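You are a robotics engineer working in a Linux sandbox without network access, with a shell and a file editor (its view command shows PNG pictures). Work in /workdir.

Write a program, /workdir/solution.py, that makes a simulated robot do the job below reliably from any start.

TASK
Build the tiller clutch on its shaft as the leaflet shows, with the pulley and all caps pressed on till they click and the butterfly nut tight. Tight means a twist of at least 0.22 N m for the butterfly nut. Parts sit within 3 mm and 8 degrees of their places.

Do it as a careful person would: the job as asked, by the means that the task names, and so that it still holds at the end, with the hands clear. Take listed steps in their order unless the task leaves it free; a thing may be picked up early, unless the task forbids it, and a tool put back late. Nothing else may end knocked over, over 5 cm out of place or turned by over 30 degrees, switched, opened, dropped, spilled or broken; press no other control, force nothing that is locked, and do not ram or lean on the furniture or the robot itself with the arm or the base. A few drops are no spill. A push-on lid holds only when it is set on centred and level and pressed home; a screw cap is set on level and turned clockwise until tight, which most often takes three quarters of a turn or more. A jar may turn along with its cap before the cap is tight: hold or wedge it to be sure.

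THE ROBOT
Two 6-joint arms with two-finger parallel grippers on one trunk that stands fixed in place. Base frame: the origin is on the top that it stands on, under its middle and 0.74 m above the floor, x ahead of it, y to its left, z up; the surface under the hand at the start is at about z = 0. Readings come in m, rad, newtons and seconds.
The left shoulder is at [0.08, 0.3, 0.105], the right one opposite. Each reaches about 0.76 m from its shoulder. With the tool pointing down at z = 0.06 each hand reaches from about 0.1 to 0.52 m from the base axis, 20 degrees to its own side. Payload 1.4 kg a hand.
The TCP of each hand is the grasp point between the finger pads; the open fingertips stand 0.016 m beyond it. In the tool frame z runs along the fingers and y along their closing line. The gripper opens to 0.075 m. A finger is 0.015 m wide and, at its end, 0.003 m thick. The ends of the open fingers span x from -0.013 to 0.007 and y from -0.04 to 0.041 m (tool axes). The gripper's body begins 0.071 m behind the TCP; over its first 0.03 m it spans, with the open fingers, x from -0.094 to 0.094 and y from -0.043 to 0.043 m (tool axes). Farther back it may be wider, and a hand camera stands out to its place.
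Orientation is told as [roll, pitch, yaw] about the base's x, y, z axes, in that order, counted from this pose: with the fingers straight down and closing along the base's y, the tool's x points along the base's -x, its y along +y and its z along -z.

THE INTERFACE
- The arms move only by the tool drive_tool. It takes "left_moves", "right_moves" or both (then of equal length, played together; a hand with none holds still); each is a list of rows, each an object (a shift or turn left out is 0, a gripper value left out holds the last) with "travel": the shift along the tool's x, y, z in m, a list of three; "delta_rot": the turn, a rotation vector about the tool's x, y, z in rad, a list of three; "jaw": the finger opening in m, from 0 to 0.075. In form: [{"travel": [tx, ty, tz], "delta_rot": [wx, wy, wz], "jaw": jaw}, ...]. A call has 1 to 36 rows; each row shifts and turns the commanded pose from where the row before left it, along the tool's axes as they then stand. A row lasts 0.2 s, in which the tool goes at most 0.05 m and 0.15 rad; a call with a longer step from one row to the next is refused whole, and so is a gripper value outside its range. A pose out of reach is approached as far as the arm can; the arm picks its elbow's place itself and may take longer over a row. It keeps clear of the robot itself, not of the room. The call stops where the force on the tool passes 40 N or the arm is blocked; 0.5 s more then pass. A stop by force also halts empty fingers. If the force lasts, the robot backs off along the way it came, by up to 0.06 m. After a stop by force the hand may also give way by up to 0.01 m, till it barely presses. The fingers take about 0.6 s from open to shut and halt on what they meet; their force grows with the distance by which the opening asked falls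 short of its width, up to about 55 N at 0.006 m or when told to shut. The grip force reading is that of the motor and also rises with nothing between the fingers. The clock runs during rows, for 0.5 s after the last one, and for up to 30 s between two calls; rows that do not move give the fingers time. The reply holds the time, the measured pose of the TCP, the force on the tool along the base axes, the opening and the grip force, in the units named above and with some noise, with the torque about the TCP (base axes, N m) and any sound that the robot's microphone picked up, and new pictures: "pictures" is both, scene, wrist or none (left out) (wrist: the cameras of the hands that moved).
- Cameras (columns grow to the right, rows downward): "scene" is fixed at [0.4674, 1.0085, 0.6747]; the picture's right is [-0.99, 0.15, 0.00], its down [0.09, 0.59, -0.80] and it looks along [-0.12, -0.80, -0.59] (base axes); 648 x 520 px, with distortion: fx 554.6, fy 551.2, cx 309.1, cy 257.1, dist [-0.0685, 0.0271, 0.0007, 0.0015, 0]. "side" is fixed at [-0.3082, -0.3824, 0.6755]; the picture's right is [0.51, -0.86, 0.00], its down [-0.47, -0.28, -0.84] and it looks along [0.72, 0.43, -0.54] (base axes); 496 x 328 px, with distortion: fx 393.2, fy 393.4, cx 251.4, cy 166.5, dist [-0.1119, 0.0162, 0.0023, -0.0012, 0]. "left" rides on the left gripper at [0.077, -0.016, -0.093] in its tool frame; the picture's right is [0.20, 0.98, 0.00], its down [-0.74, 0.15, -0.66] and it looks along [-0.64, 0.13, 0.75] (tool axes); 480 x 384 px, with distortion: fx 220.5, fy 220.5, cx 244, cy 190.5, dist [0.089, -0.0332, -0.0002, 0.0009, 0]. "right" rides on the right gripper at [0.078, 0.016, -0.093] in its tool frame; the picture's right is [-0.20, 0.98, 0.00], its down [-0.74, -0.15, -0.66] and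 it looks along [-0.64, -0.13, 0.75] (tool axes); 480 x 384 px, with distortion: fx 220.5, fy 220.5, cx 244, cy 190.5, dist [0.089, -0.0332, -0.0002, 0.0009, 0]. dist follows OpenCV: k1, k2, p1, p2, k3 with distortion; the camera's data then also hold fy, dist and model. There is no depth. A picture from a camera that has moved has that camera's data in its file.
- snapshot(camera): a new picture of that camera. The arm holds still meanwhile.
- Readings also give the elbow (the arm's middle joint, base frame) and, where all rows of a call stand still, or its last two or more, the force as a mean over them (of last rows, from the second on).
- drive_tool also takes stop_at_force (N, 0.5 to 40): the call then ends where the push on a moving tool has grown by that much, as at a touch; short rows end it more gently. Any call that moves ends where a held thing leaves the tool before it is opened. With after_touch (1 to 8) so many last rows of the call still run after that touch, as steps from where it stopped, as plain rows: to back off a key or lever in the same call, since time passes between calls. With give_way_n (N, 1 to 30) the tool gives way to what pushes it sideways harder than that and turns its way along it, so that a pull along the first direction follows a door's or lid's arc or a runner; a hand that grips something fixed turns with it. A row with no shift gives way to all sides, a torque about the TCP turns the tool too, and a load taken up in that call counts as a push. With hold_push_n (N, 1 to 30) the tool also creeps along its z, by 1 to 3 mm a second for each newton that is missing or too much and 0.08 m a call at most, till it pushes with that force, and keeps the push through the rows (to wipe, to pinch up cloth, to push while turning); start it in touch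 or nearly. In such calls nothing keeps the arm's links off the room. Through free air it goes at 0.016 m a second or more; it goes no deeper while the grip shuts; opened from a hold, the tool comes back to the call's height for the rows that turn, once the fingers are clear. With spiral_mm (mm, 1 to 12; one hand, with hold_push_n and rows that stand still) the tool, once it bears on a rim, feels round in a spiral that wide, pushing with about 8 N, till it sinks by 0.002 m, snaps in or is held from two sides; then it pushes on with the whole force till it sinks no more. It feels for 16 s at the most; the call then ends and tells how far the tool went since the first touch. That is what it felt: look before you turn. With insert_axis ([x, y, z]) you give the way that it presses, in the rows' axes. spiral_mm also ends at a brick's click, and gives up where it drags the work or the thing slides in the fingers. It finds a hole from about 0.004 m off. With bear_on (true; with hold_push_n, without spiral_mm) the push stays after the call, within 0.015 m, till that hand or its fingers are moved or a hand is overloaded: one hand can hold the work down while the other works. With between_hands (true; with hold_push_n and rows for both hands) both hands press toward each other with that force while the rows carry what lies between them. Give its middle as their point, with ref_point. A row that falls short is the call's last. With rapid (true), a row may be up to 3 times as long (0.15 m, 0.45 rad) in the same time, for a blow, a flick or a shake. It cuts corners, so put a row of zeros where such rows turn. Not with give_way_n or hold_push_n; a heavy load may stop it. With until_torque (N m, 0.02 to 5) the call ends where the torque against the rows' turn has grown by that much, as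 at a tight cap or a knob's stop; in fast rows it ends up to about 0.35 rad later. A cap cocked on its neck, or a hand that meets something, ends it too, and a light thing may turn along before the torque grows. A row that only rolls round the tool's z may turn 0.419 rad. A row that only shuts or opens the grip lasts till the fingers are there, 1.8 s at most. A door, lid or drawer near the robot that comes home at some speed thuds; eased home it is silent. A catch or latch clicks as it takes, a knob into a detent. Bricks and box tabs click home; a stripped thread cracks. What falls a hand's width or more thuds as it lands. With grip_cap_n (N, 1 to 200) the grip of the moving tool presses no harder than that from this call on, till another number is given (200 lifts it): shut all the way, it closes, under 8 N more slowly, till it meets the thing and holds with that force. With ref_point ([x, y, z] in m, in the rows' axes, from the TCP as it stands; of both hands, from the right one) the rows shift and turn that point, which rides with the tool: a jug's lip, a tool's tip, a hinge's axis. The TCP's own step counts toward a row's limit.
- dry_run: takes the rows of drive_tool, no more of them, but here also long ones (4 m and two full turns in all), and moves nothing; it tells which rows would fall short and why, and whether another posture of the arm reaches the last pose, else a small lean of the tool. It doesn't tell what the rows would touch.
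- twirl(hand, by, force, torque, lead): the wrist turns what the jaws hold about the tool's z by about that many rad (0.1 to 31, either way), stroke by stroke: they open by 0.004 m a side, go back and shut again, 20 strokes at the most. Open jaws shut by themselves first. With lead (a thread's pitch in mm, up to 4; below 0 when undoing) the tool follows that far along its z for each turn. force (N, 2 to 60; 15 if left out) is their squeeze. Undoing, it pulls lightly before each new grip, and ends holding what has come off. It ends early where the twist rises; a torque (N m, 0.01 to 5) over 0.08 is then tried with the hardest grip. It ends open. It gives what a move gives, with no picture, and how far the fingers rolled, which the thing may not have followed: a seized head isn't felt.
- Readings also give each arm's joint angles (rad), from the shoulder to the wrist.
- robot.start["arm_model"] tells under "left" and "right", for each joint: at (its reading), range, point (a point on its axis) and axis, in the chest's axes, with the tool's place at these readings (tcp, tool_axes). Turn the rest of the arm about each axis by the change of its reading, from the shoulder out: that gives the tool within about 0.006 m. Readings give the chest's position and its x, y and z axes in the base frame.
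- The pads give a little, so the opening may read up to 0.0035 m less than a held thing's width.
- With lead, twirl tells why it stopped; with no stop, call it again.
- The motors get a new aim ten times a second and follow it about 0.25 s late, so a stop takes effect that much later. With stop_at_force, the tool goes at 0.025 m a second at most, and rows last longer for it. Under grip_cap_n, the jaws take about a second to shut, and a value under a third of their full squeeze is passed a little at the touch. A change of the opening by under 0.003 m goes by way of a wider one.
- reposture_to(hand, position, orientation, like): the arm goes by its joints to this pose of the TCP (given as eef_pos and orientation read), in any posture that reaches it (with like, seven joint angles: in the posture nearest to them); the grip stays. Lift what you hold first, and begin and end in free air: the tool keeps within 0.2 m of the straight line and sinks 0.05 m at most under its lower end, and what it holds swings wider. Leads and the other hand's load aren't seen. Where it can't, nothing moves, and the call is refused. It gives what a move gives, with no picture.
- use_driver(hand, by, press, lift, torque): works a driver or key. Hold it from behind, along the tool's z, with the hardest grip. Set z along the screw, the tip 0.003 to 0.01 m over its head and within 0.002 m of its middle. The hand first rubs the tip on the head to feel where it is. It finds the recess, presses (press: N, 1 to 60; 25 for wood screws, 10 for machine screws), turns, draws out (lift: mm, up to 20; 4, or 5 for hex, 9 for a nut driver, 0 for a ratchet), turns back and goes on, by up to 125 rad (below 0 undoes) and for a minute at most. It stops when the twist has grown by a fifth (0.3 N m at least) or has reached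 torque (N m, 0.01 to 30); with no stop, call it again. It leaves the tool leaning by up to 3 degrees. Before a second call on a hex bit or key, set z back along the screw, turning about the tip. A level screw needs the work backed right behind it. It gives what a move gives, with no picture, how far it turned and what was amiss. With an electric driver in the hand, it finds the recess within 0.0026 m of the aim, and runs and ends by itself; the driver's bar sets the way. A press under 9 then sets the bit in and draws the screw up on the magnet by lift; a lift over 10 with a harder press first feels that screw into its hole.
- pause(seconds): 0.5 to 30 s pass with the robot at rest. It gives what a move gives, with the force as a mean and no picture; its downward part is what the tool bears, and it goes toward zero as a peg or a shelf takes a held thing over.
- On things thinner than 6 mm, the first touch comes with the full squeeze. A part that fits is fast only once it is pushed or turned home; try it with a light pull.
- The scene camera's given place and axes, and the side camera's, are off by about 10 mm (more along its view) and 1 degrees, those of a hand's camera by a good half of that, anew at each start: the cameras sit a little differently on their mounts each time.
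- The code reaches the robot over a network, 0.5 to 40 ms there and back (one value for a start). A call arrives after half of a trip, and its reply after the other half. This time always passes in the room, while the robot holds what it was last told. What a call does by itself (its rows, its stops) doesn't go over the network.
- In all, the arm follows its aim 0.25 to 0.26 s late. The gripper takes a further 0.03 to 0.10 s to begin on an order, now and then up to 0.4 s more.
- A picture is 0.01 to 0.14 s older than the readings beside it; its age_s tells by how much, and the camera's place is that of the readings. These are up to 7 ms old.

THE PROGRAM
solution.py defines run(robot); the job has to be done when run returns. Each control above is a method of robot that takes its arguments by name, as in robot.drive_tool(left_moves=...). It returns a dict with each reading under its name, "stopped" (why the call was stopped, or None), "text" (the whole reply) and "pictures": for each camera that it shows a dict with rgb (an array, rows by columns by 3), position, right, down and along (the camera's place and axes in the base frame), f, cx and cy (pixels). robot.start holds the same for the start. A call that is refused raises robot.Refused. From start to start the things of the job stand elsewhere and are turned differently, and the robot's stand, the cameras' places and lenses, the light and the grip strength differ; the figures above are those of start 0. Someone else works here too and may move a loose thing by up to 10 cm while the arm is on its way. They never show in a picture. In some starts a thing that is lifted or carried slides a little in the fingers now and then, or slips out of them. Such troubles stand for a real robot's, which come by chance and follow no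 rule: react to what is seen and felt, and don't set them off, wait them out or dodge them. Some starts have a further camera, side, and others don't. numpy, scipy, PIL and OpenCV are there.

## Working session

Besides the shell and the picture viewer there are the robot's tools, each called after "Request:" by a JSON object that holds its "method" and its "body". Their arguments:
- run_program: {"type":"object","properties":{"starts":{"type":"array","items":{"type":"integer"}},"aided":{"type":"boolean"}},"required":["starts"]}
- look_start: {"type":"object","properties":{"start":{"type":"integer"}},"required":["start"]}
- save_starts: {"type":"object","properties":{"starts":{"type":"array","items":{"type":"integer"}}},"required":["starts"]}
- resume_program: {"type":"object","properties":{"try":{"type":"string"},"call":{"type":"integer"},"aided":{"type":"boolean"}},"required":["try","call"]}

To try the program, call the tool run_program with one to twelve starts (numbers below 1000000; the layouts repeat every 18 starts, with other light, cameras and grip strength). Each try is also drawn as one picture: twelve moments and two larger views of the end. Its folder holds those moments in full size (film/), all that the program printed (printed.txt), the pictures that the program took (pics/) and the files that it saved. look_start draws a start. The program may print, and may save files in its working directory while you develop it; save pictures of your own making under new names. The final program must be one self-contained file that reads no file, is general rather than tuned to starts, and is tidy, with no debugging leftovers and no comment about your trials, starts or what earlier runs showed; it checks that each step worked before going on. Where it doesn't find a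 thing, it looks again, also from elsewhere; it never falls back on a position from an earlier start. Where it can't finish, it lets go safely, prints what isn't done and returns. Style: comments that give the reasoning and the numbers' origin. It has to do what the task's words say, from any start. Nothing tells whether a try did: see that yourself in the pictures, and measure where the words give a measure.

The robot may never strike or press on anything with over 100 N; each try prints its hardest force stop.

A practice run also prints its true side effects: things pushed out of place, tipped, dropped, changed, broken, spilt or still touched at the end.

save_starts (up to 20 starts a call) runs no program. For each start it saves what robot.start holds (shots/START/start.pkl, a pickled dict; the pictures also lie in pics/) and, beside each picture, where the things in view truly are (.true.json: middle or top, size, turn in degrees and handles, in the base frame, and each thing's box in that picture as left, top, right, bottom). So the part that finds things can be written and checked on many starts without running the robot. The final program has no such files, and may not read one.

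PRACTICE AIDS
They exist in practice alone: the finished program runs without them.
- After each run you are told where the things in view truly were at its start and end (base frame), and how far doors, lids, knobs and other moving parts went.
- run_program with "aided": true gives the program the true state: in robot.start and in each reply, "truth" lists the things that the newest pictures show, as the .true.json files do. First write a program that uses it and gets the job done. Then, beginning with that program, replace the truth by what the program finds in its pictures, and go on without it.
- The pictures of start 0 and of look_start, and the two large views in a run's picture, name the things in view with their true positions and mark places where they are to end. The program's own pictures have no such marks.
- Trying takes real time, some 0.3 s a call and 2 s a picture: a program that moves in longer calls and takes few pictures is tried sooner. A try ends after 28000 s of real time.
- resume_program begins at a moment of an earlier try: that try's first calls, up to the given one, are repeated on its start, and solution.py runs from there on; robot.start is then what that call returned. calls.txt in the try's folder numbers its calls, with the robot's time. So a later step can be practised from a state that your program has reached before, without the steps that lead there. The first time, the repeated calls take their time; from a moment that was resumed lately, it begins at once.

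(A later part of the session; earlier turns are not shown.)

```bash
cd /workdir && cat src/30_views.py src/40_arm.py
```

```text
# --------------------------------------------------------------------------------------------
# Pictures: fitting shapes to them.
# --------------------------------------------------------------------------------------------

# From RGB to brightness, blue against red, and green against purple.
OPPONENT = np.float32([[0.3, 0.5, 0.2], [-0.7, 0.0, 0.7], [-0.35, 0.7, -0.35]])

Fit = namedtuple("Fit", "pose spread information score count")


def sample(image, pixels, method=cv2.INTER_LINEAR):
    pixels = np.float32(pixels)
    return cv2.remap(image, pixels[..., 0], pixels[..., 1], method, borderMode=cv2.BORDER_REPLICATE)


def contrast(change, kind):
    """How strongly a change of colour, going outward over an edge, is of the kind expected."""
    size = length(change)
    choices = [size, np.where(change[..., 1] > 0, size, 0), -change[..., 0], change[..., 0]]
    return np.choose(kind.astype(int), choices)


class View:
    """A picture with its lens, the camera's pose in the room, and where the hand doesn't hide it."""

    def __init__(self, picture, pose=None):
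        self.rgb = np.asarray(picture["rgb"], np.uint8)
        self.focal = np.array([picture["f"], picture.get("fy", picture["f"])])
        self.centre = np.array([picture["cx"], picture["cy"]])
        self.bend = np.array(picture.get("dist", np.zeros(5)), float)
        if pose is None:
            pose = shift(*picture["position"])
            axes = np.transpose([picture["right"], picture["down"], picture["along"]])
            pose[:3, :3] = Rotation.from_matrix(axes).as_matrix()
        self.pose = pose
        self.colours = cv2.GaussianBlur(np.float32(self.rgb), (0, 0), 0.6) @ OPPONENT.T
        self.clear = np.zeros(self.rgb.shape[:2], np.uint8)
        self.clear[3:-3, 3:-3] = 1

    def pixels(self, pose, points):
        """Where points that are given in the frame pose show in the picture."""
        local = carry(inverse(self.pose) @ pose, points)
        depth = np.maximum(local[..., Z], 1e-4)
        x, y = local[..., X] / depth, local[..., Y] / depth
        # The lens polynomial only holds inside the picture (r2 < 2), so it is frozen beyond.
        r2 = np.minimum(x * x + y * y, 2.5)
        k1, k2, p1, p2, k3 = self.bend
        gain = 1 + r2 * (k1 + r2 * (k2 + r2 * k3)) + 2 * (p1 * y + p2 * x) * (r2 < 2.5)
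        return np.stack([x * gain + p2 * r2, y * gain + p1 * r2], -1) * self.focal + self.centre

    def on_level(self, pixels, z):
        """The points of the room at height z that show at these pixels; NaN above the horizon."""
        lens = np.r_[np.c_[np.diag(self.focal), self.centre], [[0, 0, 1]]]
        rays = cv2.undistortPoints(np.reshape(pixels, (-1, 1, 2)).astype(float), lens, self.bend)[:, 0]
        rays = np.c_[rays, np.ones(len(rays))] @ self.pose[:3, :3].T
        fall = np.where(rays[:, Z] < -0.05, rays[:, Z], np.nan)
        return self.pose[:3, 3] + rays * ((z - self.pose[Z, 3]) / fall)[:, None]

    def shows(self, pixels):
        seen = sample(self.clear, np.reshape(pixels, (-1, pixels.shape[-2], 2)), cv2.INTER_NEAREST)
        return seen.reshape(pixels.shape[:-1]) > 0

    def edges(self, shape, pose):
        """A shape's edges as seen from here, in metres."""
        return shape((inverse(pose) @ self.pose)[:3, 3] / MM) * [MM, MM, MM, 1, 1, 1, 1]

    def trace(self, pose, edges):
        """The pixels of edges and the outward normals there."""
        at = self.pixels(pose, edges[:, :3])
        way = unit(self.pixels(pose, edges[:, :3] + 1e-4 * edges[:, 3:6]) - at)
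        return at, way[..., ::-1] * [-1, 1]

    def scan(self, shape, poses, blur=1.2):
        """A rough score for each of many poses that differ too little to show other edges."""
        edges = self.edges(shape, poses[len(poses) // 2])
        at, normal = self.trace(poses, edges[:: len(edges) // 100 + 1])
        soft = cv2.GaussianBlur(self.colours, (0, 0), blur)
        change = sample(soft, at + blur * normal) - sample(soft, at - blur * normal)
        strength = contrast(change, edges[:: len(edges) // 100 + 1, 6])
        seen = self.shows(at)
        return (seen * strength / (abs(strength) + 15)).sum(1) / np.maximum(seen.sum(1), 0.6 * seen.shape[1])

    def match(self, at, normal, kind, reach):
        """For each edge point: how many pixels outward the picture's edge lies, and its weight."""
        steps = np.arange(-reach - 1, reach + 1.01, 0.5)
        across = at[:, None] + steps[:, None] * normal[:, None]
        beside = 0.7 * normal[:, None, ::-1] * [1, -1]
        profile = sum(sample(self.colours, across + side * beside, cv2.INTER_CUBIC) for side in (-1, 1)) / 2
        strength = contrast(profile[:, 2:] - profile[:, :-2], kind[:, None])
        before, here, after = strength[:, :-2], strength[:, 1:-1], strength[:, 2:]
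        nearness = np.exp(-((steps[2:-2] / reach) ** 2))
        merit = np.where((here >= before) & (here > after) & (here > 3), np.minimum(here, 40), 0) * nearness
        best = np.arange(len(at)), merit.argmax(1)
        before, here, after = before[best], here[best], after[best]
        offset = steps[2:-2][best[1]] + 0.25 * (before - after) / np.minimum(before - 2 * here + after, -1e-6)
        found = merit[best] > 0
        return np.where(found, offset, 0), np.where(found, here**2 / (here**2 + 64), 0)

    def fit(self, shape, guess, doubt, reaches=(5, 3, 2, 2), first=None):
        """Fits a shape's pose to the picture, given a guess with the covariance doubt.

        The score is the share of the shape's visible edges that the picture bears out.
        """
        prior = np.linalg.inv(doubt + 1e-12 * np.eye(6))
        pose = guess if first is None else first
        for reach in reaches:
            edges = self.edges(shape, pose)
            at, normal = self.trace(pose, edges)
            seen = self.shows(at) if len(at) else np.zeros(0, bool)
            if seen.sum() < 8:
                return Fit(guess, doubt, np.zeros((6, 6)), 0.0, 0)
            edges, at, normal = edges[seen], at[seen], normal[seen]
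            offset, weight = self.match(at, normal, edges[:, 6], reach)
            moved = self.pixels(pose @ shift(*(1e-6 * np.eye(3))), edges[:, :3])
            gain = ((moved - at) * normal).sum(-1).T / 1e-6
            gain = np.c_[gain, np.cross(edges[:, :3], gain)]
            pull, step = prior @ between(guess, pose), np.zeros(6)
            for tolerance in reach * np.array([1, 0.5, 0.3, 0.25]):
                trust = weight / (1 + ((offset - gain @ step) / tolerance) ** 2)
                information = (gain.T * trust) @ gain / EDGE_NOISE**2
                step = np.linalg.solve(information + prior, gain.T @ (trust * offset) / EDGE_NOISE**2 - pull)
            pose = pose @ motion(step)
        score = np.mean(weight * np.exp(-(((offset - gain @ step) / 0.9) ** 2)))
        return Fit(pose, np.linalg.inv(information + prior), information, score, len(at))


# Edges are found to 0.25 px, but neighbours err alike, so each one counts for less.
EDGE_NOISE = 0.7
# --------------------------------------------------------------------------------------------
# An arm: where it truly is, how it moves, and what its camera sees.
# --------------------------------------------------------------------------------------------

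# What sets the true hand apart from the read one, and how large each error is on this robot.
ZERO, FOOT, SAG, PLAY, MOUNT = (slice(i, i + 6) for i in range(0, 30, 6))
USUAL_ERRORS = np.zeros(30)
USUAL_ERRORS[SAG] = np.array([0, 0.1, 0.1, 0.15, 0.15, 0]) * DEG
USUAL_ERRORS[PLAY] = np.array([-0.13, -0.03, -0.03, -0.03, -0.07, -0.12]) * DEG
ERROR_SIZES = np.r_[
    np.full(6, 2 * DEG),
    [8 * MM, 8 * MM, 6 * MM, 0.7 * DEG, 0.7 * DEG, 0.01 * DEG],
    np.full(6, 0.1 * DEG),
    np.array([0.08, 0.03, 0.03, 0.05, 0.06, 0.1]) * DEG,
    [6 * MM] * 3 + [0.3 * DEG] * 3,
]
# What this model leaves unexplained at each joint.
JOINT_NOISE = np.array([0.06, 0.05, 0.05, 0.08, 0.08, 0.1]) * DEG
FEET = {"left": shift(0.06, 0.3, 0.105), "right": shift(0.06, -0.3, 0.105)}


class Setback(Exception):
    """A step didn't work this time."""


class Arm:
    def __init__(self, side, link):
        self.side, self.link = side, link
        self.errors = USUAL_ERRORS.copy()
        self.play = np.zeros(6)
        self.q = None
        self.read(link.robot.start)
        self.mount = inverse(self.told) @ View(link.robot.start["pictures"][side]).pose
        self.jaw = self.opening

    def read(self, reply):
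        self.told = shift(*reply[f"{self.side}_eef_pos"])
        self.told[:3, :3] = Rotation.from_euler("xyz", reply[f"{self.side}_orientation"]).as_matrix() @ DOWNWARD[:3, :3]
        angles = np.array(reply[f"{self.side}_joint angles"])
        mirror = 1 if self.side == "right" else -1
        q = (angles[[0, 1, 3, 4, 5, 6]] - [0, 0, 0, 0, np.pi / 2, 0]) * [mirror, 1, 1, 1, mirror, mirror]
        # The joint angles are rounded more coarsely than the position, so it refines them.
        weights = np.array([10, 10, 10, 1, 1, 1])
        miss = between(self.told_tool(q + 1e-5 * np.eye(7, 6)), self.told) * weights
        gain = (miss[6] - miss[:6]).T / 1e-5
        q = q + np.linalg.solve(gain.T @ gain + 0.1 * np.eye(6), gain.T @ miss[6])
        if self.q is not None:
            self.play = np.clip(self.play + (q - self.q) / (0.2 * DEG), -1, 1)
        self.q = q
        self.opening = reply[f"{self.side}_opening"]
        self.force = np.array(reply[f"{self.side}_contact_force"])
        self.torque = np.array(reply[f"{self.side}_wrist_torque"])

    def told_tool(self, q):
        return FEET[self.side] @ links(q)[-1]

    def frames(self, q, play=0.0, errors=None):
        """The true frames of the links in the room when the motors read q."""
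        errors = self.errors if errors is None else errors
        true = q + errors[..., ZERO] + errors[..., SAG] * weight_on_joints(q) + errors[..., PLAY] * play
        foot = FEET[self.side] @ motion(errors[..., FOOT])
        return [foot @ frame for frame in links(true)]

    def camera(self, q, play=0.0, errors=None):
        errors = self.errors if errors is None else errors
        return self.frames(q, play, errors)[-1] @ motion(errors[..., MOUNT]) @ self.mount

    @property
    def eye(self):
        """The camera's pose in the tool's frame."""
        return motion(self.errors[MOUNT]) @ self.mount

    @property
    def tool(self):
        return self.frames(self.q, self.play)[-1]

    def solve(self, tool, play=0.0):
        """The motor angles that truly bring the tool to this pose in the room."""
        true = posture(inverse(FEET[self.side] @ motion(self.errors[FOOT])) @ tool)
        q = true - self.errors[ZERO] - self.errors[PLAY] * play
        return q - self.errors[SAG] * weight_on_joints(q)

    def drive(self, poses, rest=0, **options):
        """One call through these told poses, with so many rows at rest after them."""
        poses = np.concatenate([[self.told], np.reshape(poses, (-1, 4, 4))])
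        steps = between(poses[:-1], poses[1:]) if len(poses) > 1 else []
        rows = [{"travel": list(map(float, step[:3])), "delta_rot": list(map(float, step[3:]))} for step in steps]
        rows = [dict(row, jaw=float(self.jaw)) for row in rows + [{}] * rest]
        return self.link.call("drive_tool", **{f"{self.side}_moves": rows}, **options)

    def set_jaw(self, opening, **options):
        self.jaw = min(max(opening, 0.0), 0.075)
        self.drive([], rest=3, **options)

    def follow(self, path, pace=1.0):
        """Goes through these postures, easing in and out so that the soft joints don't swing."""
        path = densely(np.r_[[self.q], path], 0.01)
        poses = self.told_tool(path)
        steps = between(poses[:-1], poses[1:])
        effort = np.max([length(steps[:, :3]) / 0.04, length(steps[:, 3:]) / 0.13, abs(np.diff(path, axis=0)).max(1) / 0.15], 0)
        marks = np.r_[0, np.cumsum(effort / pace)]
        count = int(np.ceil(marks[-1] + min(2, 2 * marks[-1]))) or 1
        speed = np.minimum(1, np.minimum(np.arange(count) + 1, count - np.arange(count)) / 3)
        stops = np.cumsum(speed) / speed.sum() * marks[-1]
        rows = np.transpose([np.interp(stops, marks, joint) for joint in path.T])
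        for batch in np.array_split(rows, len(rows) // 30 + 1):
            lead = line(self.told, self.told_tool(batch[0]), 0.045)
            reply = self.drive(np.r_[lead, self.told_tool(batch[1:])])
            miss = between(self.told, self.told_tool(batch[-1]))
            if reply["stopped"] or length(miss[:3]) > 0.02 or length(miss[3:]) > 0.1:
                raise Setback(f"the {self.side} arm didn't get through ({reply['stopped'] or 'it fell short'})")

    def slide(self, tool, pace=0.5):
        """Goes straight to a true pose."""
        path = self.solve(line(self.tool, tool, 0.005), self.play)
        if leeway(path).min() < -0.02:
            raise Setback(f"the {self.side} arm can't reach there")
        self.follow(path, pace)

    def settle(self, tool, within=0.3 * MM, rounds=6):
        """Friction leaves the tool some mm off its command, so it is corrected till it is there."""
        for _ in range(rounds):
            miss = between(self.tool, tool)
            if length(miss[:3]) < within and length(miss[3:]) < 25 * within:
                return
            self.slide(tool)

    def look(self, picture=None):
        picture = picture or self.link.call("snapshot", camera=self.side)["pictures"][self.side]
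        view = View(picture, self.camera(self.q, self.play))
        view.arm, view.q, view.play = self, self.q, self.play
        corners = finger_corners(self.opening)
        rack = np.transpose(combinations((-94, 8), (-80, 0, 80), (-56, -90))) * MM
        for piece in [rack] + [finger[i : i + 2] for finger in corners for i in range(len(finger) - 1)]:
            outline = cv2.convexHull(np.int32(np.round(view.pixels(self.tool, piece.reshape(-1, 3)))))
            cv2.fillConvexPoly(view.clear, outline, 0)
            cv2.polylines(view.clear, [outline], True, 0, 3)
        return view

    def see_own_fingers(self, picture):
        """Finds how the camera sits on its mount from where the open fingers show."""
        view, shape = View(picture, self.mount), partial(finger_shape, self.opening)
        poses = shift(*combinations(*[np.arange(-18, 18.1, 1.5) * MM] * 3))
        first = poses[view.scan(shape, poses, 1.8).argmax()]
        doubt = spread(ERROR_SIZES[MOUNT][:3], ERROR_SIZES[MOUNT][3:], self.mount)
        self.fingers = view.fit(shape, np.eye(4), doubt, first=first)
        self.errors[MOUNT] = between(self.fingers.pose, np.eye(4))
        return self.fingers.score


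def densely(path, step):
    """A path of postures with more of them put in, at most step (rad) apart."""
    pieces = [np.linspace(a, b, int(abs(b - a).max() / step) + 2)[1:] for a, b in zip(path, path[1:])]
    return np.concatenate([path[:1], *pieces])


def line(first, last, step):
    """Poses along the straight way from one pose to another, without the first."""
    move = between(first, last)
    count = int(max(length(move[:3]) / step, length(move[3:]) / (3.2 * step))) + 1
    return first @ motion(np.arange(1, count + 1)[:, None] / count * move)


class Link:
    """The connection to the robot; it keeps both arms' readings up to date."""

    def __init__(self, robot):
        self.robot = robot
        self.arms = [Arm(side, self) for side in FEET]

    def call(self, name, **arguments):
        try:
            reply = getattr(self.robot, name)(**arguments)
        except self.robot.Refused as refusal:
            raise Setback(f"{name} was refused: {refusal}") from refusal
        for arm in self.arms:
            if f"{arm.side}_eef_pos" in reply:
                arm.read(reply)
        return reply


Sighting = namedtuple("Sighting", "arm q play pose whitening")


class Calibration:
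    """Finds both arms' errors and the base's place together, from pictures of the base."""

    def __init__(self, arms, base):
        self.arms, self.sightings = arms, []
        self.place = np.r_[base[:2, 3], yaw_of(base)]
        self.sizes = np.r_[ERROR_SIZES, ERROR_SIZES, 0.02, 0.02, 5 * DEG]
        self.doubt = np.diag(self.sizes**2)
        self.adjust()

    @property
    def base(self):
        return flat(*self.place)

    def columns(self, arm):
        return np.r_[30 * self.arms.index(arm) + np.arange(30), 60:63]

    def predict(self, arm, q, play):
        """The base's pose in the camera's frame, and how it changes with each unknown."""
        state = np.r_[arm.errors, self.place] + 1e-6 * np.eye(34, 33)[:, None]
        seen = inverse(arm.camera(q, play, state[..., :30])) @ flat(state[..., 30], state[..., 31], state[..., 32])
        return seen[33], np.moveaxis(between(seen[33], seen[:33]), 0, -1) / 1e-6

    def wobble(self, view):
        """The covariance that the joints' noise gives to the base's pose in a view."""
        seen = inverse(view.arm.camera(view.q + JOINT_NOISE * np.eye(7, 6), view.play)) @ self.base
        moves = between(seen[6], seen[:6])
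        return moves.T @ moves + spread(0.1 * MM, 0.02 * DEG)

    def doubt_in(self, view):
        gain, columns = self.predict(view.arm, view.q[None], view.play)[1][0], self.columns(view.arm)
        return gain @ self.doubt[np.ix_(columns, columns)] @ gain.T + self.wobble(view)

    def add(self, view, fit):
        noise = np.linalg.inv(fit.information + np.eye(6)) + self.wobble(view)
        whitening = np.linalg.cholesky(np.linalg.inv(noise)).T
        self.sightings.append(Sighting(view.arm, view.q, view.play, inverse(view.pose) @ fit.pose, whitening))
        self.adjust()

    def adjust(self):
        """Least squares over all sightings; those that disagree with the rest count for less."""
        for round_ in range(3):
            state = np.concatenate([arm.errors for arm in self.arms] + [self.place])
            normal = np.diag(self.sizes**-2.0)
            pull = normal @ (np.r_[USUAL_ERRORS, USUAL_ERRORS, self.place] - state)
            for arm in self.arms:
                columns = self.columns(arm)
                mount = columns[MOUNT]
                normal[np.ix_(mount, mount)] += arm.fingers.information
                pull[mount] += arm.fingers.information @ (between(arm.fingers.pose, np.eye(4)) - arm.errors[MOUNT])
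                own = [sighting[1:] for sighting in self.sightings if sighting.arm is arm]
                if own:
                    q, play, poses, whitening = map(np.array, zip(*own))
                    seen, gain = self.predict(arm, q, play)
                    miss, gain = (whitening @ between(seen, poses)[..., None])[..., 0], whitening @ gain
                    trust = 1 / (1 + (round_ > 0) * np.square(miss).sum(1) / 30)
                    normal[np.ix_(columns, columns)] += np.einsum("n,nij,nik->jk", trust, gain, gain)
                    pull[columns] += np.einsum("n,nij,ni->j", trust, gain, miss)
            self.doubt = np.linalg.inv(normal)
            state = state + self.doubt @ pull
            self.place = state[60:]
            for arm in self.arms:
                arm.errors = state[self.columns(arm)[:30]]
```

```bash
cd /workdir && cat src/50_finding.py src/60_room.py src/70_bench.py
```

```text
# --------------------------------------------------------------------------------------------
# Finding things on the table.
# --------------------------------------------------------------------------------------------


def tints(view):
    """Log brightness, warmth (red over blue) and redness (red over green), against the table's.

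    The table is the bluest large area of any picture, and its hue is even through shadows, so
    it takes out each camera's exposure and colour cast.
    """
    red, green, blue = np.moveaxis(np.log(cv2.GaussianBlur(np.float32(view.rgb), (0, 0), 0.7) + 8), 2, 0)
    tint = np.dstack([(red + green) / 2, red - blue, red - green])
    some = cv2.blur(tint, (7, 7))[::4, ::4][view.clear[::4, ::4] > 0]
    some = some[some[:, 0] >= min(np.log(55), some[:, 0].max())]
    return tint - np.median(some[some[:, 1] < np.percentile(some[:, 1], 3) + 0.12], 0)


def base_guesses(view):
    """The likeliest places of the base: a grey plate with table round it and a white label."""
    cell = 4 * MM
    x, y = np.meshgrid(np.arange(0, 0.9, cell), np.arange(-0.7, 0.7, cell), indexing="ij")
    pixels = view.pixels(np.eye(4), np.dstack([x, y, 0 * x + 8 * MM]))
    bright, warm, _ = np.moveaxis(sample(tints(view), pixels), 2, 0)
    seen = view.shows(pixels)
    table = seen & (warm < 0.1) & (bright > -0.7)
    grey = seen & (warm > 0.1) & (warm < 0.6) & (bright > -0.9) & (bright < 0.2)
    white = seen & (warm > 0.1) & (bright > 0.15)
    steps = np.arange(-32, 33) * cell / MM
    yaws = np.arange(0, 360, 7.5) * DEG
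    scores = []
    for yaw in yaws:
        ahead = steps[:, None] * np.cos(yaw) + steps * np.sin(yaw)
        aside = steps * np.cos(yaw) - steps[:, None] * np.sin(yaw)
        beyond = np.maximum(abs(ahead) - 70, abs(aside) - 75)
        label = (abs(ahead + 61) < 8) & (abs(aside) < 42)
        zones = ((table, abs(beyond - 10) < 7), (grey, (abs(beyond + 11) < 9) & ~label), (white, label))
        shares = [cv2.filter2D(np.float32(mask), -1, np.float32(zone) / zone.sum()) for mask, zone in zones]
        scores.append(shares[0] * shares[1] * (0.3 + shares[2]))
    scores = np.array(scores)
    for _ in range(2):
        k, i, j = np.unravel_index(scores.argmax(), scores.shape)
        if scores[k, i, j] > 0.05:
            yield flat(x[i, j], y[i, j], yaws[k])
        scores[:, np.hypot(x - x[i, j], y - y[i, j]) < 0.08] = 0


def seek_base(view, guess, doubt, shape=base_shape):
    """Fits the base where the guess may be some centimetres and degrees off."""
    poses = guess @ flat(*combinations(*[np.arange(-42, 43, 3) * MM] * 2, np.arange(-9, 10, 3) * DEG))
    first = poses[view.scan(shape, poses, 2.5).argmax()]
    return view.fit(shape, guess, doubt, (8, 8, 6, 4, 3, 2, 2), first)


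def find_base(view, aim):
    """The best fit of the base in a view, or None. The plate looks much alike from all four sides."""
    guesses = [guess @ turn(Z, quarter * np.pi / 2) for guess in base_guesses(view) for quarter in range(4)]
    doubts = [spread(0.012, aim, inverse(guess) @ view.pose) + spread([0.03, 0.03, 0], [0, 0, 0.2]) for guess in guesses]
    fits = [seek_base(view, guess, doubt) for guess, doubt in zip(guesses, doubts)]
    return max((fit for fit in fits if fit.count > 250), key=lambda fit: fit.score, default=None)


def find_leaflet(views, base):
    """The leaflet stands somewhere behind the base, facing it. Gives its pose and a score."""
    plain = [copy(view) for view in views]
    for view in plain:
        # Its print has many straight lines, so it is sought in a picture of paper and not paper.
        bright, warm, _ = np.moveaxis(tints(view), 2, 0)
        paper = np.float32(warm > 0.1) * np.clip(bright + 0.3, 0, 1) * 30
        view.colours = cv2.morphologyEx(paper, cv2.MORPH_CLOSE, np.ones((7, 7)))[..., None] * np.float32([1, 0, 0])
    grid = combinations(np.arange(0.23, 0.37, 0.01), np.arange(-0.3, 0.301, 0.01), np.arange(-111, -68, 3) * DEG)
    poses = base @ flat(*grid)
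    for blur, step in ((4.0, 3 * MM), (2.0, 1 * MM), (1.2, 0.0)):
        scores = sum(view.scan(leaflet_shape, poses, blur) for view in plain)
        best = poses[scores.argmax()]
        poses = best @ flat(*combinations(*np.outer([1, 1, 3], np.arange(-5, 6) * step)))
    return best, scores.max()
# --------------------------------------------------------------------------------------------
# Keeping clear. The arms are sets of balls; all else is boxes with rounded upright edges.
# --------------------------------------------------------------------------------------------

Solid = namedtuple("Solid", "pose half rounding")

# On free moves the soft arm strays up to 12 mm from its path.
TRAVEL_GAP = 0.02


def box(pose, xs, ys, zs):
    """A box between these limits (mm) in the frame pose."""
    limits = np.array([xs, ys, zs]) * MM
    return Solid(pose @ shift(*limits.mean(1)), np.ptp(limits, axis=1) / 2, 0.0)


def cylinder(pose, x, y, radius, low, high):
    return box(pose, (x, x), (y, y), (low, high))._replace(rounding=radius * MM)


def distance_to(solid, points):
    beyond = abs(carry(inverse(solid.pose), points)) - solid.half
    sideways = length(np.maximum(beyond[:, :2], 0)) + np.minimum(beyond[:, :2].max(1), 0) - solid.rounding
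    beyond = np.c_[sideways, beyond[:, Z]]
    return length(np.maximum(beyond, 0)) + np.minimum(beyond.max(1), 0)


def robot_solids():
    """The table top, and the mast that leans back between the arms."""
    return [
        box(np.eye(4), (-2000, 2000), (-2000, 2000), (-1000, 0)),
        cylinder(np.eye(4), 0, 0, 52, 0, 35),
        cylinder(np.eye(4), 0, 0, 42, 0, 90),
        cylinder(shift(z=0.07) @ turn(Y, -MAST_LEAN), 0, 0, 28, 0, 700),
    ]


MAST_LEAN = 17 * DEG


def bench_solids(base):
    """The wall and its lamp. The base is bolted to the bench, so they are measured from it."""
    lamp = base @ shift(0.25, -0.33, 0.4) @ turn(Y, -62 * DEG)
    return [
        box(base, (440, 1500), (-2000, 2000), (0, 2000)),
        cylinder(lamp, 0, 0, 100, -30, 10),
        box(base, (260, 440), (-420, -240), (305, 470)),
    ]


def leaflet_solids(leaflet):
    return [
        box(leaflet @ SHEET, (-213, 213), (-3, SHEET_HEIGHT + 3), (-10, 3)),
        box(leaflet, (-210, 210), (-97, 97), (0, 8)),
    ]


def link_balls(arm, opening):
    """For each link, balls (x, y, z, radius) that cover it with some 5 mm to spare.

    The fingers get nothing to spare, since they have to go close to things.
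    """
    upper = [(0, 0, z, 46) for z in (20, 70, 120, 170, 220)] + [(0, 0, 264, 54)]
    fore = [(-35, 0, 30, 50)] + [(-60, 0, z, 42) for z in (65, 100, 135, 170, 205)]
    wrist = [(0, 0, 0, 49), (0, 0, 37, 40), (-50, 0, 45, 38), (-68, 0, 74, 46)]
    hand = [(0, 0, z, 35) for z in (0, 28, 56)]
    side = np.sign(arm.mount[Y, 3])
    tool = [(x, y, -76, 18) for x in (-82, -58, -33, -8) for y in (-33, -11, 11, 33)]
    tool += [(x, side * (6 + x / 8), -114, 14) for x in (0, 22, 44, 66)] + [(89, side * 18, -107, 23)]
    sections = finger_corners(opening, np.array([14.4, 10, 5, 0, -7, -14, -22, -31, -42, -55]))[0] / MM
    for (front, inner, z), (_, outer, _), (back, _, _), _ in sections:
        radius = (outer - inner) / 2
        for x in np.linspace(front - radius, back + radius, 2 + int((front - back) / max(12, 3 * radius))):
            tool += [(x, sign * (inner + radius), z, radius) for sign in (1, -1)]
    return [np.array(balls) * MM for balls in (upper, fore, wrist, hand, tool)]


def balls_at(arm, q, opening, load=()):
    """The centres (posture, ball, xyz) and radii of an arm's balls; load is points in the tool's frame."""
    balls = link_balls(arm, opening)
    balls[-1] = np.r_[balls[-1], np.c_[np.reshape(load, (-1, 3)), np.zeros(len(load))]]
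    centres = [carry(frame, own[:, :3]) for frame, own in zip(arm.frames(np.reshape(q, (-1, 6))), balls)]
    return np.concatenate(centres, 1), np.concatenate(balls)[:, 3]


def gaps(arm, q, solids, opening, load=(), enough=0.04):
    """How far each ball stays from the solids and from the other arm, counted up to enough."""
    centres, radii = balls_at(arm, q, opening, load)
    points, sizes = centres.reshape(-1, 3), np.tile(radii, len(centres))
    gap = np.full(len(points), enough)
    for solid in solids:
        reach = abs(solid.pose[:3, :3]) @ (solid.half + [solid.rounding, solid.rounding, 0]) + enough
        near = np.arange(len(points))
        for axis in (Z, Y, X):
            near = near[abs(points[near, axis] - solid.pose[axis, 3]) < reach[axis] + sizes[near]]
        gap[near] = np.minimum(gap[near], distance_to(solid, points[near]) - sizes[near])
    other = next(one for one in arm.link.arms if one is not arm)
    others, other_radii = balls_at(other, other.q, other.opening)
    near = np.flatnonzero(((points > others.min(1) - 0.15) & (points < others.max(1) + 0.15)).all(1))
    for size in (0.025, 0.055):
        tree = cKDTree(others[0][(other_radii > 0.025) == (size > 0.025)])
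        gap[near] = np.minimum(gap[near], tree.query(points[near], distance_upper_bound=0.15)[0] - size - sizes[near])
    gap = gap.reshape(len(centres), -1)
    # The hand must also keep off its own upper arm and the foot under it.
    hand = centres[:, 16:]
    foot = distance_to(cylinder(FEET[arm.side], 0, 0, 48, -105, 0), hand.reshape(-1, 3)).reshape(hand.shape[:2])
    axis = centres[:, 5:6] - centres[:, :1]
    share = np.clip(((hand - centres[:, :1]) * axis).sum(-1) / np.square(axis).sum(-1), 0, 1)
    upper = length(hand - centres[:, :1] - share[..., None] * axis) - radii[0]
    gap[:, 16:] = np.minimum(gap[:, 16:], np.minimum(foot, upper) - radii[16:])
    return gap


def route(arm, goal, solids, load=(), margin=TRAVEL_GAP):
    """Postures that lead clear of everything to the goal: the shortest way through a random net.

    Where an end lies closer to something than the margin, the way has to lead away from it.
    """
    opening = max(arm.opening, arm.jaw)
    ends = np.array([arm.q, goal])
    end_gaps = gaps(arm, ends, solids, opening, load)

    def clear(q):
        need = end_gaps - 2 * MM + 0.03 * abs(q[:, None] - ends).max(-1, keepdims=True)
        return (gaps(arm, q, solids, opening, load) >= np.minimum(margin, need.min(1))).all(1)

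    if clear(densely(ends, 0.03)).all():
        return ends[1:]
    random = np.random.default_rng(0)
    for count, scatter in ((60, 0.25), (120, 0.6)):
        share = np.clip(random.uniform(-0.4, 1.4, (count, 1)), 0, 1)
        nodes = ends[0] + share * (ends[1] - ends[0])
        nodes[:, 1:5] += random.uniform(0, 1, (count, 1)) ** 2 * (TUCKED - nodes)[:, 1:5]
        nodes += random.normal(size=nodes.shape) * random.uniform(0, scatter, (count, 1))
        lifted = arm.solve(shift(z=np.array([[0.02], [0.05], [0.09]])) @ arm.frames(ends)[-1]).reshape(-1, 6)
        nodes = np.r_[lifted, nodes]
        nodes = nodes[leeway(nodes) > 0.03]
        nodes = np.r_[ends, nodes[clear(nodes) & (nodes[:, 2] < 2.9) & (nodes[:, 2] > 0.5)]]
        cost, proven = length((nodes[:, None] - nodes) * JOINT_COSTS) + 0.05, set()
        while np.isfinite((found := dijkstra(cost, indices=1, return_predecessors=True))[0][0]):
            path = [0]
            while path[-1] != 1:
                path.append(found[1][path[-1]])
            for a, b in zip(path, path[1:]):
                if (a, b) not in proven and not clear(densely(nodes[[a, b]], 0.03)).all():
                    cost[a, b] = cost[b, a] = np.inf
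                    break
                proven.add((a, b))
            else:
                return nodes[path[1:]]
    if margin > TRAVEL_GAP / 2:
        return route(arm, goal, solids, load, margin / 2)
    raise Setback(f"the {arm.side} arm finds no clear way")


# Drawn in and up: the hand passes over the leaflet, and stays within 0.25 m of the arm's foot.
TUCKED = np.array([0, -0.55, 1.55, 1.4, 0, 0])
JOINT_COSTS = np.array([1, 1, 0.8, 0.6, 0.5, 0.4])
# --------------------------------------------------------------------------------------------
# What is known of the bench, and the looking that keeps it up to date.
# --------------------------------------------------------------------------------------------


class Bench:
    def __init__(self, robot):
        self.link = Link(robot)
        self.arms = self.link.arms
        self.random = np.random.default_rng(1)
        self.calibration = self.leaflet = None
        self.fixed_cameras = {}
        self.things = []

    @property
    def base(self):
        return self.calibration.base

    def solids(self, but=None, close=False):
        """All there is to keep clear of. Unless close, the clutch counts as one plain block."""
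        solids = robot_solids()
        if self.calibration:
            solids += bench_solids(self.base) + [box(self.base, (-70, 70), (-75, 75), (0, 14))]
            solids += [cylinder(self.base, *post) for post in (BASE_POSTS if close else [(0, 0, 43, 0, 65), (0, 0, 8, 0, SHAFT_TOP)])]
        if self.leaflet is not None:
            solids += leaflet_solids(self.leaflet)
        for thing in self.things:
            if thing is not but and thing.pose is not None:
                solids += [cylinder(thing.pose, *post) for post in thing.kind.posts]
        return solids

    def travel(self, arm, goal, held=None, margin=TRAVEL_GAP):
        load = held.load() if held else ()
        arm.follow(route(arm, goal, self.solids(but=held), load, margin))

    def park(self, arm, margin=TRAVEL_GAP):
        """Tucks an arm away, turned from the other arm as far as there is room."""
        outward = np.sign(FEET[arm.side][Y, 3])
        options = TUCKED + np.outer(np.arange(-0.2, 1.25, 0.1), [outward, 0, 0, 0, 0, 0])
        room = gaps(arm, options, self.solids(), 0.075, enough=0.06)[:, 1:].min(1)
        goal = options[np.argmax(room - 0.01 * abs(options[:, 0] - 0.6 * outward))]
        if abs(goal - arm.q).max() > 0.15:
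            self.travel(arm, goal, margin=margin)

    def viewpoints(self, arm, point, nearest, farthest, margin, count=120):
        """Random postures whose camera has the point in the half of its picture without fingers."""
        draw = partial(self.random.uniform, size=4000)
        tools = hand_at(draw(-np.pi, np.pi), draw(-0.4, 0.7), draw(-0.6, 0.6))
        distance = nearest + (farthest - nearest) * draw(0, 1) ** 2
        sight = unit(np.c_[draw(-0.3, 0.3), draw(-0.5, -0.35), np.ones(4000)]) * distance[:, None]
        tools[:, :3, 3] = point - carry(tools @ arm.eye, sight[:, None])[:, 0]
        rise = unit((tools @ arm.eye)[:, :3, 3] - point)[:, Z]
        q = arm.solve(tools)
        q = q[(leeway(q) > 0.1) & (q[:, 2] > 0.6) & (rise > 0.5)][: 3 * count]
        if len(q):
            q = q[gaps(arm, q, self.solids(), 0.075, enough=margin)[:, 2:].min(1) >= margin][:count]
        return q

    def get_bearings(self):
        pictures = self.link.robot.start["pictures"]
        for arm in self.arms:
            if arm.see_own_fingers(pictures[arm.side]) < 0.45:
                raise Setback(f"the {arm.side} camera doesn't show its fingers")
        views = {name: View(picture) for name, picture in pictures.items() if name not in FEET}
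        fits = {name: find_base(view, 1 * DEG) for name, view in views.items()}
        fits = {name: fit for name, fit in fits.items() if fit and fit.score > 0.4}
        self.calibration = Calibration(self.arms, max(fits.values(), key=lambda fit: fit.score).pose)
        for name, fit in fits.items():
            view = views[name]
            doubt = spread(0.01, 0.6 * DEG, inverse(self.base) @ view.pose)
            view.pose = self.base @ inverse(view.fit(base_shape, self.base, doubt, first=fit.pose).pose) @ view.pose
        self.leaflet, score = find_leaflet([views[name] for name in fits], self.base)
        print("leaflet", score, {name: fit.score for name, fit in fits.items()})
        for arm in self.arms:
            self.park(arm, 0.035)
        for arm in self.arms:
            self.calibrate(arm)
            self.park(arm)

    def calibrate(self, arm, views=8):
        """Looks at the base from the postures about which the least is known."""
        seen = 0
        for _ in range(2 * views):
            q = self.viewpoints(arm, self.base[:3, 3] + [0, 0, 0.035], 0.19, 0.45, 0.05 if seen < 2 else 0.03)
            poses, gain = self.calibration.predict(arm, q, np.zeros(6))
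            columns = self.calibration.columns(arm)
            far = length(poses[:, :3, 3])[:, None] / 0.2
            gain = gain / np.where(np.arange(6) < 3, 0.4 * MM * far**2, 0.12 * DEG * far)[..., None]
            news = np.linalg.slogdet(np.eye(6) + gain @ self.calibration.doubt[np.ix_(columns, columns)] @ np.swapaxes(gain, 1, 2))[1]
            try:
                self.travel(arm, q[news.argmax()], margin=0.035 if seen < 2 else TRAVEL_GAP)
            except Setback as setback:
                print(setback)
                continue
            view = arm.look()
            doubt = 4 * self.calibration.doubt_in(view) + spread(3 * MM, 0.5 * DEG)
            fit = seek_base(view, self.base, doubt)
            print(arm.side, np.round(between(self.base, fit.pose) * np.repeat([1000, 57.3], 3), 1), round(fit.score, 2), fit.count)
            if fit.score > 0.42 and fit.count > 250:
                self.calibration.add(view, fit)
                seen += 1
            if seen == views:
                return
        raise Setback(f"the {arm.side} hand's camera can't make out the base")
```

```bash
cd /workdir && cat dev/exp.py dev/harness.py dev/dv.py dev/build.py; cat solution.py; ls runs; ls shots | head -30
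```

```text
from harness import *
KN={'clutch shoe':SHOE,'pin cap':PIN_CAP,'thrust washer':THRUST_WASHER,'bearing sleeve':SLEEVE,'clutch drum':DRUM,'belt pulley':PULLEY,'top washer':TOP_WASHER,'butterfly nut':NUT,'thread cap':THREAD_CAP,'washer peg board':BOARD}
F11=flat(.3044,.0496); IM=[]
def tpose(b,t): return b.base@inverse(F11)@flat(*t['centre'][:2],t['yaw']*DEG,.021 if t['name'].endswith('washer') else 0)@shift(-.0307*('shoe' in t['name']))
def load_truth(b):
    b.things=[Thing(KN[t['name']],tpose(b,t)) for t in truth(11) if t['name'] in KN]
def last(b): return b.link.robot.log[-1]
def tr(b,th):
    T=[t for t in last(b)['truth'] if KN.get(t['name'],BOARD).name==th.kind.name]; t=min(T,key=lambda t:apart(tpose(b,t),th.pose)+.01*abs(between(tpose(b,t),th.pose)[5])*(th.kind.name=='shoe'),default=None)
    return t and (carry(inverse(F11),[t['centre']])[0]*1000,t['yaw'],t.get('tilt'))
def best(b,a,tools,th,opening,up,cost=0):
    q=a.solve(np.array([tools,shift(z=up)@tools])); ok=np.flatnonzero(leeway(q).min(0)>.03)
    g=gaps(a,q[:,ok],b.solids(but=th,close=True)[1:],opening).min(1).reshape(2,-1).min(0)
    c=(cost+abs(q[0,:,5])*.3)[ok]-np.minimum(g,.008)*300; return tools[ok[c.argmin()]],g[c.argmin()]
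def see(b,a,th,wide=.02):
    v=a.look(); k=th.kind; G=th.pose@flat(*combinations(*[np.arange(-wide,wide+1e-6,.001)]*2))
    f=v.fit(k.shape,th.pose,spread([.02,.02,.0007],[.004,.004,.1 if k.name=='shoe' else 1e-4]),(3,2,2),G[v.scan(k.shape,G).argmax()]); IM.append(crop(v,[(k.shape,f.pose)],200,text=f'{f.score:.2f}')); th.pose=f.pose; return f
def inhand(a,th,v):
    k=th.kind; f=v.fit(k.shape,a.tool@th.grip,spread([.003,.0005,.0007],[.01,.03,.02 if k.name=='shoe' else 1e-4],inverse(th.grip)@shift(z=.011)),(3,2,2)); g=inverse(a.tool)@f.pose
    IM.append(crop(v,[(k.shape,f.pose)],200,2.2 if k.width<25 else 1.3,text=f'{f.score:.2f}')); d=(g[:3,3]-th.grip[:3,3])*1000; th.grip=g; return d
def pick(b,a,th,pitch=0,heads=None):
    k=th.kind; H=np.array(heads or k.headings or np.arange(0,6.28,.1))
    T,g=best(b,a,th.pose@grasp_of(k,H,pitch),th,min(.075,k.width*MM+.016),.05); a.jaw=.075
    b.travel(a,a.solve(shift(z=.045)@T)); old=th.pose
    for t in last(b)['truth']:
        if t['name']=='clutch drum' and k.name=='drum' and apart(tpose(b,t),th.pose)>.01: th.pose=tpose(b,t); return pick(b,a,th,pitch)
    see(b,a,th); th.pose=flat(*th.pose[:2,3],yaw_of(th.pose),th.pose[2,3]); T=th.pose@inverse(old)@T
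    a.jaw=min(.075,k.width*MM+.016); a.slide(shift(z=.02)@T); a.slide(shift(z=.006)@T); a.settle(T,.0008,4); e=between(T,a.tool)*K6
    p=th.pose; see(b,a,th,.003); d=between(p,th.pose)[:3]*1000; t0=a.tool
    a.set_jaw(0); th.grip=inverse(a.tool)@th.pose; th.grip[1,3]=0 if k.name!='shoe' else th.grip[1,3]; o=a.opening
    a.slide(shift(z=.04)@T); print(k.name,'gap',round(g*1000,1),'at',e[:3],'2nd look',d,'open',o,a.opening,last(b)[a.side+'_grip_force'],'inhand',inhand(a,th,a.look()),extra(last(b)))
def hover(b,a,th,seat,top):
    k=th.kind; H=np.arange(0,6.28,.1) if k.name!='shoe' else np.zeros(1); up=(top+8)*MM-seat[2,3]; S=b.base@seat
    T,g=best(b,a,S@turn(Z,H)@inverse(th.grip),th,k.width*MM+.006,up+.005); S=T@th.grip
    b.travel(a,a.solve(shift(z=up+.005)@T),th); a.settle(shift(z=up-.003)@T,.001,2)
    v=a.look(); d=inhand(a,th,v); th.pose=a.tool@th.grip; posts=[]
    for t in b.things:
        for x,y,r,lo,hi in t.kind.posts: c=carry(inverse(b.base)@t.pose,np.array([[x,y,lo]])*MM)[0]/MM; posts.append((c[0],c[1],r+1.5,c[2],c[2]+hi-lo))
    sh=partial(base_shape,posts=posts); f=v.fit(sh,b.base,b.calibration.doubt_in(v)*4,(3,2,2)); IM.append(crop(v,[(sh,f.pose)],200,1,text=f'{f.score:.2f}')); S2=f.pose@inverse(b.base)@S
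    print('  hover gap',round(g*1000,1),'slid',d,'base',(S2-S)[:3,3]*1000,round(f.score,2),f.count); return S2
def rel(a,th,S): return (inverse(S)@a.tool@th.grip@shift(.027*(th.kind.name=='shoe')))[:3,3]*1000-[27*(th.kind.name=='shoe'),0,0]
def down(b,a,th,S,z,step=.002):
    """slow straight command to z above the seat"""
    T=shift(z=z)@S@inverse(th.grip); a.drive(a.told_tool(a.solve(line(a.tool,T,step),a.play))); print('   down',round(z*1000),rel(a,th,S),a.force,extra(last(b)))
def insert(b,a,th,seat,top,push=3):
    S=hover(b,a,th,seat,top); h=top*MM-seat[2,3]-.023*(th.kind.name=='drum')
    down(b,a,th,S,h+.002); down(b,a,th,S,h-.006)
    if rel(a,th,S)[2]>h*1000-2:
        a.drive([],rest=3,hold_push_n=8,spiral_mm=3); print('   spiral',rel(a,th,S),a.force,extra(last(b)))
    down(b,a,th,S,-push*.00125,.003); th.pose=S; return S
def release(b,a,th):
    a.set_jaw(th.kind.width*MM+.008); T=a.tool; a.slide(shift(z=.03 if th.kind.name in('shoe','pin cap') else max(.012,.145-T[2,3]))@T); th.grip=None; th.fitted=True
    v=a.look(); IM.append(crop(v,[(th.kind.shape,th.pose)],200,2.5 if th.kind.width<25 else 1.4)); print('  truth',tr(b,th)); grid(IM[-30:],6)
def nxt(b,k): return [t for t in b.things if t.kind.name==k.name and not t.fitted][0]
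def press(b,a,th,S,n=9):
    for k in range(n):
        a.drive(line(a.told,shift(z=-.005)@a.told,.003)); print('   press',rel(a,th,S),a.force,extra(last(b)))
        if extra(last(b)): break
    a.drive(line(a.told,shift(z=.005*(k+1))@a.told,.01)); print('   unload',rel(a,th,S),a.force)
from dv import *
import traceback
class Rec:
    def __init__(s,robot,n0=0):
        s._r=robot; s.start=robot.start; s.Refused=robot.Refused; s.log=[dict(robot.start,name='start',args={},tag='')]; s.tag=''; s.n=n0; s.t={}
    def __getattr__(s,name):
        if name.startswith('_'): raise AttributeError(name)
        def f(**k):
            t=time.time(); s.n+=1
            try: r=getattr(s._r,name)(**k)
            except s.Refused as e: s.log.append(dict(name=name,args=k,tag=s.tag,refused=str(e),n=s.n)); raise
            a=s.t.setdefault(name,[0,0]); a[0]+=1; a[1]+=time.time()-t
            s.log.append(dict(r,name=name,args=k,tag=s.tag,n=s.n)); return r
        return f
    def __reduce__(s): return (type(None),())
    def save(s): pickle.dump(s.log,open('log.pkl','wb')); print({k:(a,round(b)) for k,(a,b) in s.t.items()},'cpu',round(time.process_time()))
def extra(r): return [l for l in r.get('text','').split('\n') if l and not l.startswith(('left_','right_','clock','chest','stops so')) and 'joints allow' not in l]
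def checkpoint(b,name=''):
    n=b.link.robot.n; pickle.dump(b,open(f'ck{n}.pkl','wb')); print('== ck',n,name)
def restore(rec,run,n):
    b=pickle.load(open(glob.glob(f'/workdir/runs/{run}*/ck{n}.pkl')[0],'rb')); b.link.robot=rec; rec.n=n; return b
def guarded(f):
    def run(robot):
        rec=Rec(robot)
        try: f(rec)
        except Exception: print(traceback.format_exc()[-900:])
        rec.save()
    return run
class Sim:
    """kinematic stand-in for offline tests"""
    Refused=KeyError
    def __init__(s,st): s.start=st
def track(L,side):
    a=[x for x in Link(Sim(L[0])).arms if x.side==side][0]; C=a.told.copy(); O=[]
    for i,r in enumerate(L):
        rows=r['args'].get(side+'_moves') if 'args' in r else None
        if rows:
            for w in rows: C=C@motion(w.get('travel',[0]*3)+w.get('delta_rot',[0]*3))
            a.read(r); J=between(a.told_tool(a.q),a.told_tool(a.q+1e-6*np.eye(6)))/1e-6; R=a.told[:3,:3]
            O.append(np.r_[a.q,posture(inverse(FEET[side])@C),-J@np.r_[a.force@R,a.torque@R],i])
    return np.array(O)
import sys; sys.path.insert(0,'/workdir/dev')
import build; build.build()
from prog import *
import prog, pickle, json, glob, time
np.set_printoptions(precision=2,suppress=True,linewidth=190)
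K6=np.r_[[1000]*3,[1/DEG]*3]
def start(s): return pickle.load(open(f'/workdir/shots/{s}/start.pkl','rb'))
def truth(s):
    T={}
    for f in glob.glob(f'/workdir/shots/{s}/pics/*.true.json'):
        for t in json.load(open(f))['things']: T[t['name'],tuple(t['centre'])]=t
    return list(T.values())
def log(n,s='*'): return pickle.load(open(sorted(glob.glob(f'/workdir/runs/{n:03d}_start{s}/log.pkl'))[0],'rb'))
def grid(ims,n,name='a'):
    h=max(i.shape[0] for i in ims); w=max(i.shape[1] for i in ims)
    ims=[np.pad(i if i.ndim==3 else np.dstack([i]*3),((0,h-i.shape[0]),(0,w-i.shape[1]),(0,0))) for i in ims]
    while len(ims)%n: ims.append(ims[0]*0)
    cv2.imwrite(f'/workdir/view/{name}.png',np.vstack([np.hstack(ims[i:i+n]) for i in range(0,len(ims),n)])[:,:,::-1])
def crop(v,items,size=240,pad=1.25,text='',flip=True,box=None):
    U=[v.pixels(p,v.edges(s,p)[:,:3]) for s,p in items]
    u=np.clip(U[0],0,v.rgb.shape[1::-1]) if box is None else box; c=(u.min(0)+u.max(0))/2; k=max(12,np.ptp(u,axis=0).max())*pad/size*(-1 if flip else 1)
    im=cv2.warpAffine(v.rgb,np.array([[k,0,c[0]-k*size/2],[0,k,c[1]-k*size/2]]),(size,size),flags=cv2.INTER_CUBIC|cv2.WARP_INVERSE_MAP)
    for uv,col in zip(U,[(0,255,0),(255,0,255),(0,255,255),(255,255,255)]):
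        if len(uv):
          for a in (uv[v.shows(uv)]-c)/k+size/2: cv2.circle(im,tuple(np.round(a*8).astype(int).tolist()),4,col,-1,cv2.LINE_AA,3)
    cv2.putText(im,text,(2,12),0,.4,(0,0,0),3); cv2.putText(im,text,(2,12),0,.4,(255,255,255),1)
    return im
def plot(series,w=1200,h=200,name='a',x=None):
    ims=[]
    for S in series:
        S=np.asarray(S,float).reshape(len(S),-1); im=np.full((h,w,3),255,np.uint8); lo,hi=np.nanmin(S),np.nanmax(S)+1e-9; st=10**np.floor(np.log10((hi-lo)/3)); st*=5 if (hi-lo)/st>16 else 2 if (hi-lo)/st>8 else 1
        fy=lambda v:h-8-(v-lo)/(hi-lo)*(h-16); xs=40+np.arange(len(S))*(w-50)/len(S)
        for v in np.arange(np.ceil(lo/st),hi/st)*st: cv2.line(im,(0,int(fy(v))),(w,int(fy(v))),(215,)*3); cv2.putText(im,f'{v:.4g}',(0,int(fy(v))+3),0,.35,(0,0,0))
        for i in range(0,len(S),10): cv2.line(im,(int(xs[i]),0),(int(xs[i]),h),(215,)*3); cv2.putText(im,str(i if x is None else x[i]),(int(xs[i]),h-1),0,.3,(0,0,0))
        for c,col in zip(S.T,[(255,0,0),(0,160,0),(0,0,255),(220,160,0),(200,0,200),(0,180,180)]):
            P=np.int32(np.c_[xs,fy(c)]); cv2.polylines(im,[P],False,col,1,cv2.LINE_AA); [cv2.circle(im,tuple(p.tolist()),2,col,-1) for p in P]
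        im[0]=0; ims.append(im)
    grid(ims,1,name)
import glob,sys
def build(out='/workdir/dev/prog.py'):
    s='\n\n\n'.join(open(f).read().strip('\n') for f in sorted(glob.glob('/workdir/src/*.py')))+'\n'
    open(out,'w').write(s); return s
if __name__=='__main__': build(*sys.argv[1:])
import sys; sys.path.insert(0,'/workdir/dev')
from exp import *
@guarded
def run(rec):
    b=restore(rec,'016',218); l,r=b.arms
    for k,a,z,top in ((DRUM,r,45,123),(PULLEY,r,73,123),(TOP_WASHER,l,97,123)):
        b.park(l if a is r else r); th=nxt(b,k); pick(b,a,th,.45 if k is DRUM else .3); S=insert(b,a,th,shift(z=z*MM),top,8)
        if k is PULLEY: press(b,a,th,S)
        release(b,a,th); checkpoint(b)
002_start1
003_start3
004_start3
005_start5
006_start11
006_start29
006_start47
007_start11
007_start29
008_start29
009_start29
010_start29
011_start3
011_start5
012_start29
013_start29
014_start29
015_start29
016_start29
017_start29
0
1
10
11
12
13
14
15
16
17
18
19
2
3
4
5
6
7
8
9
```

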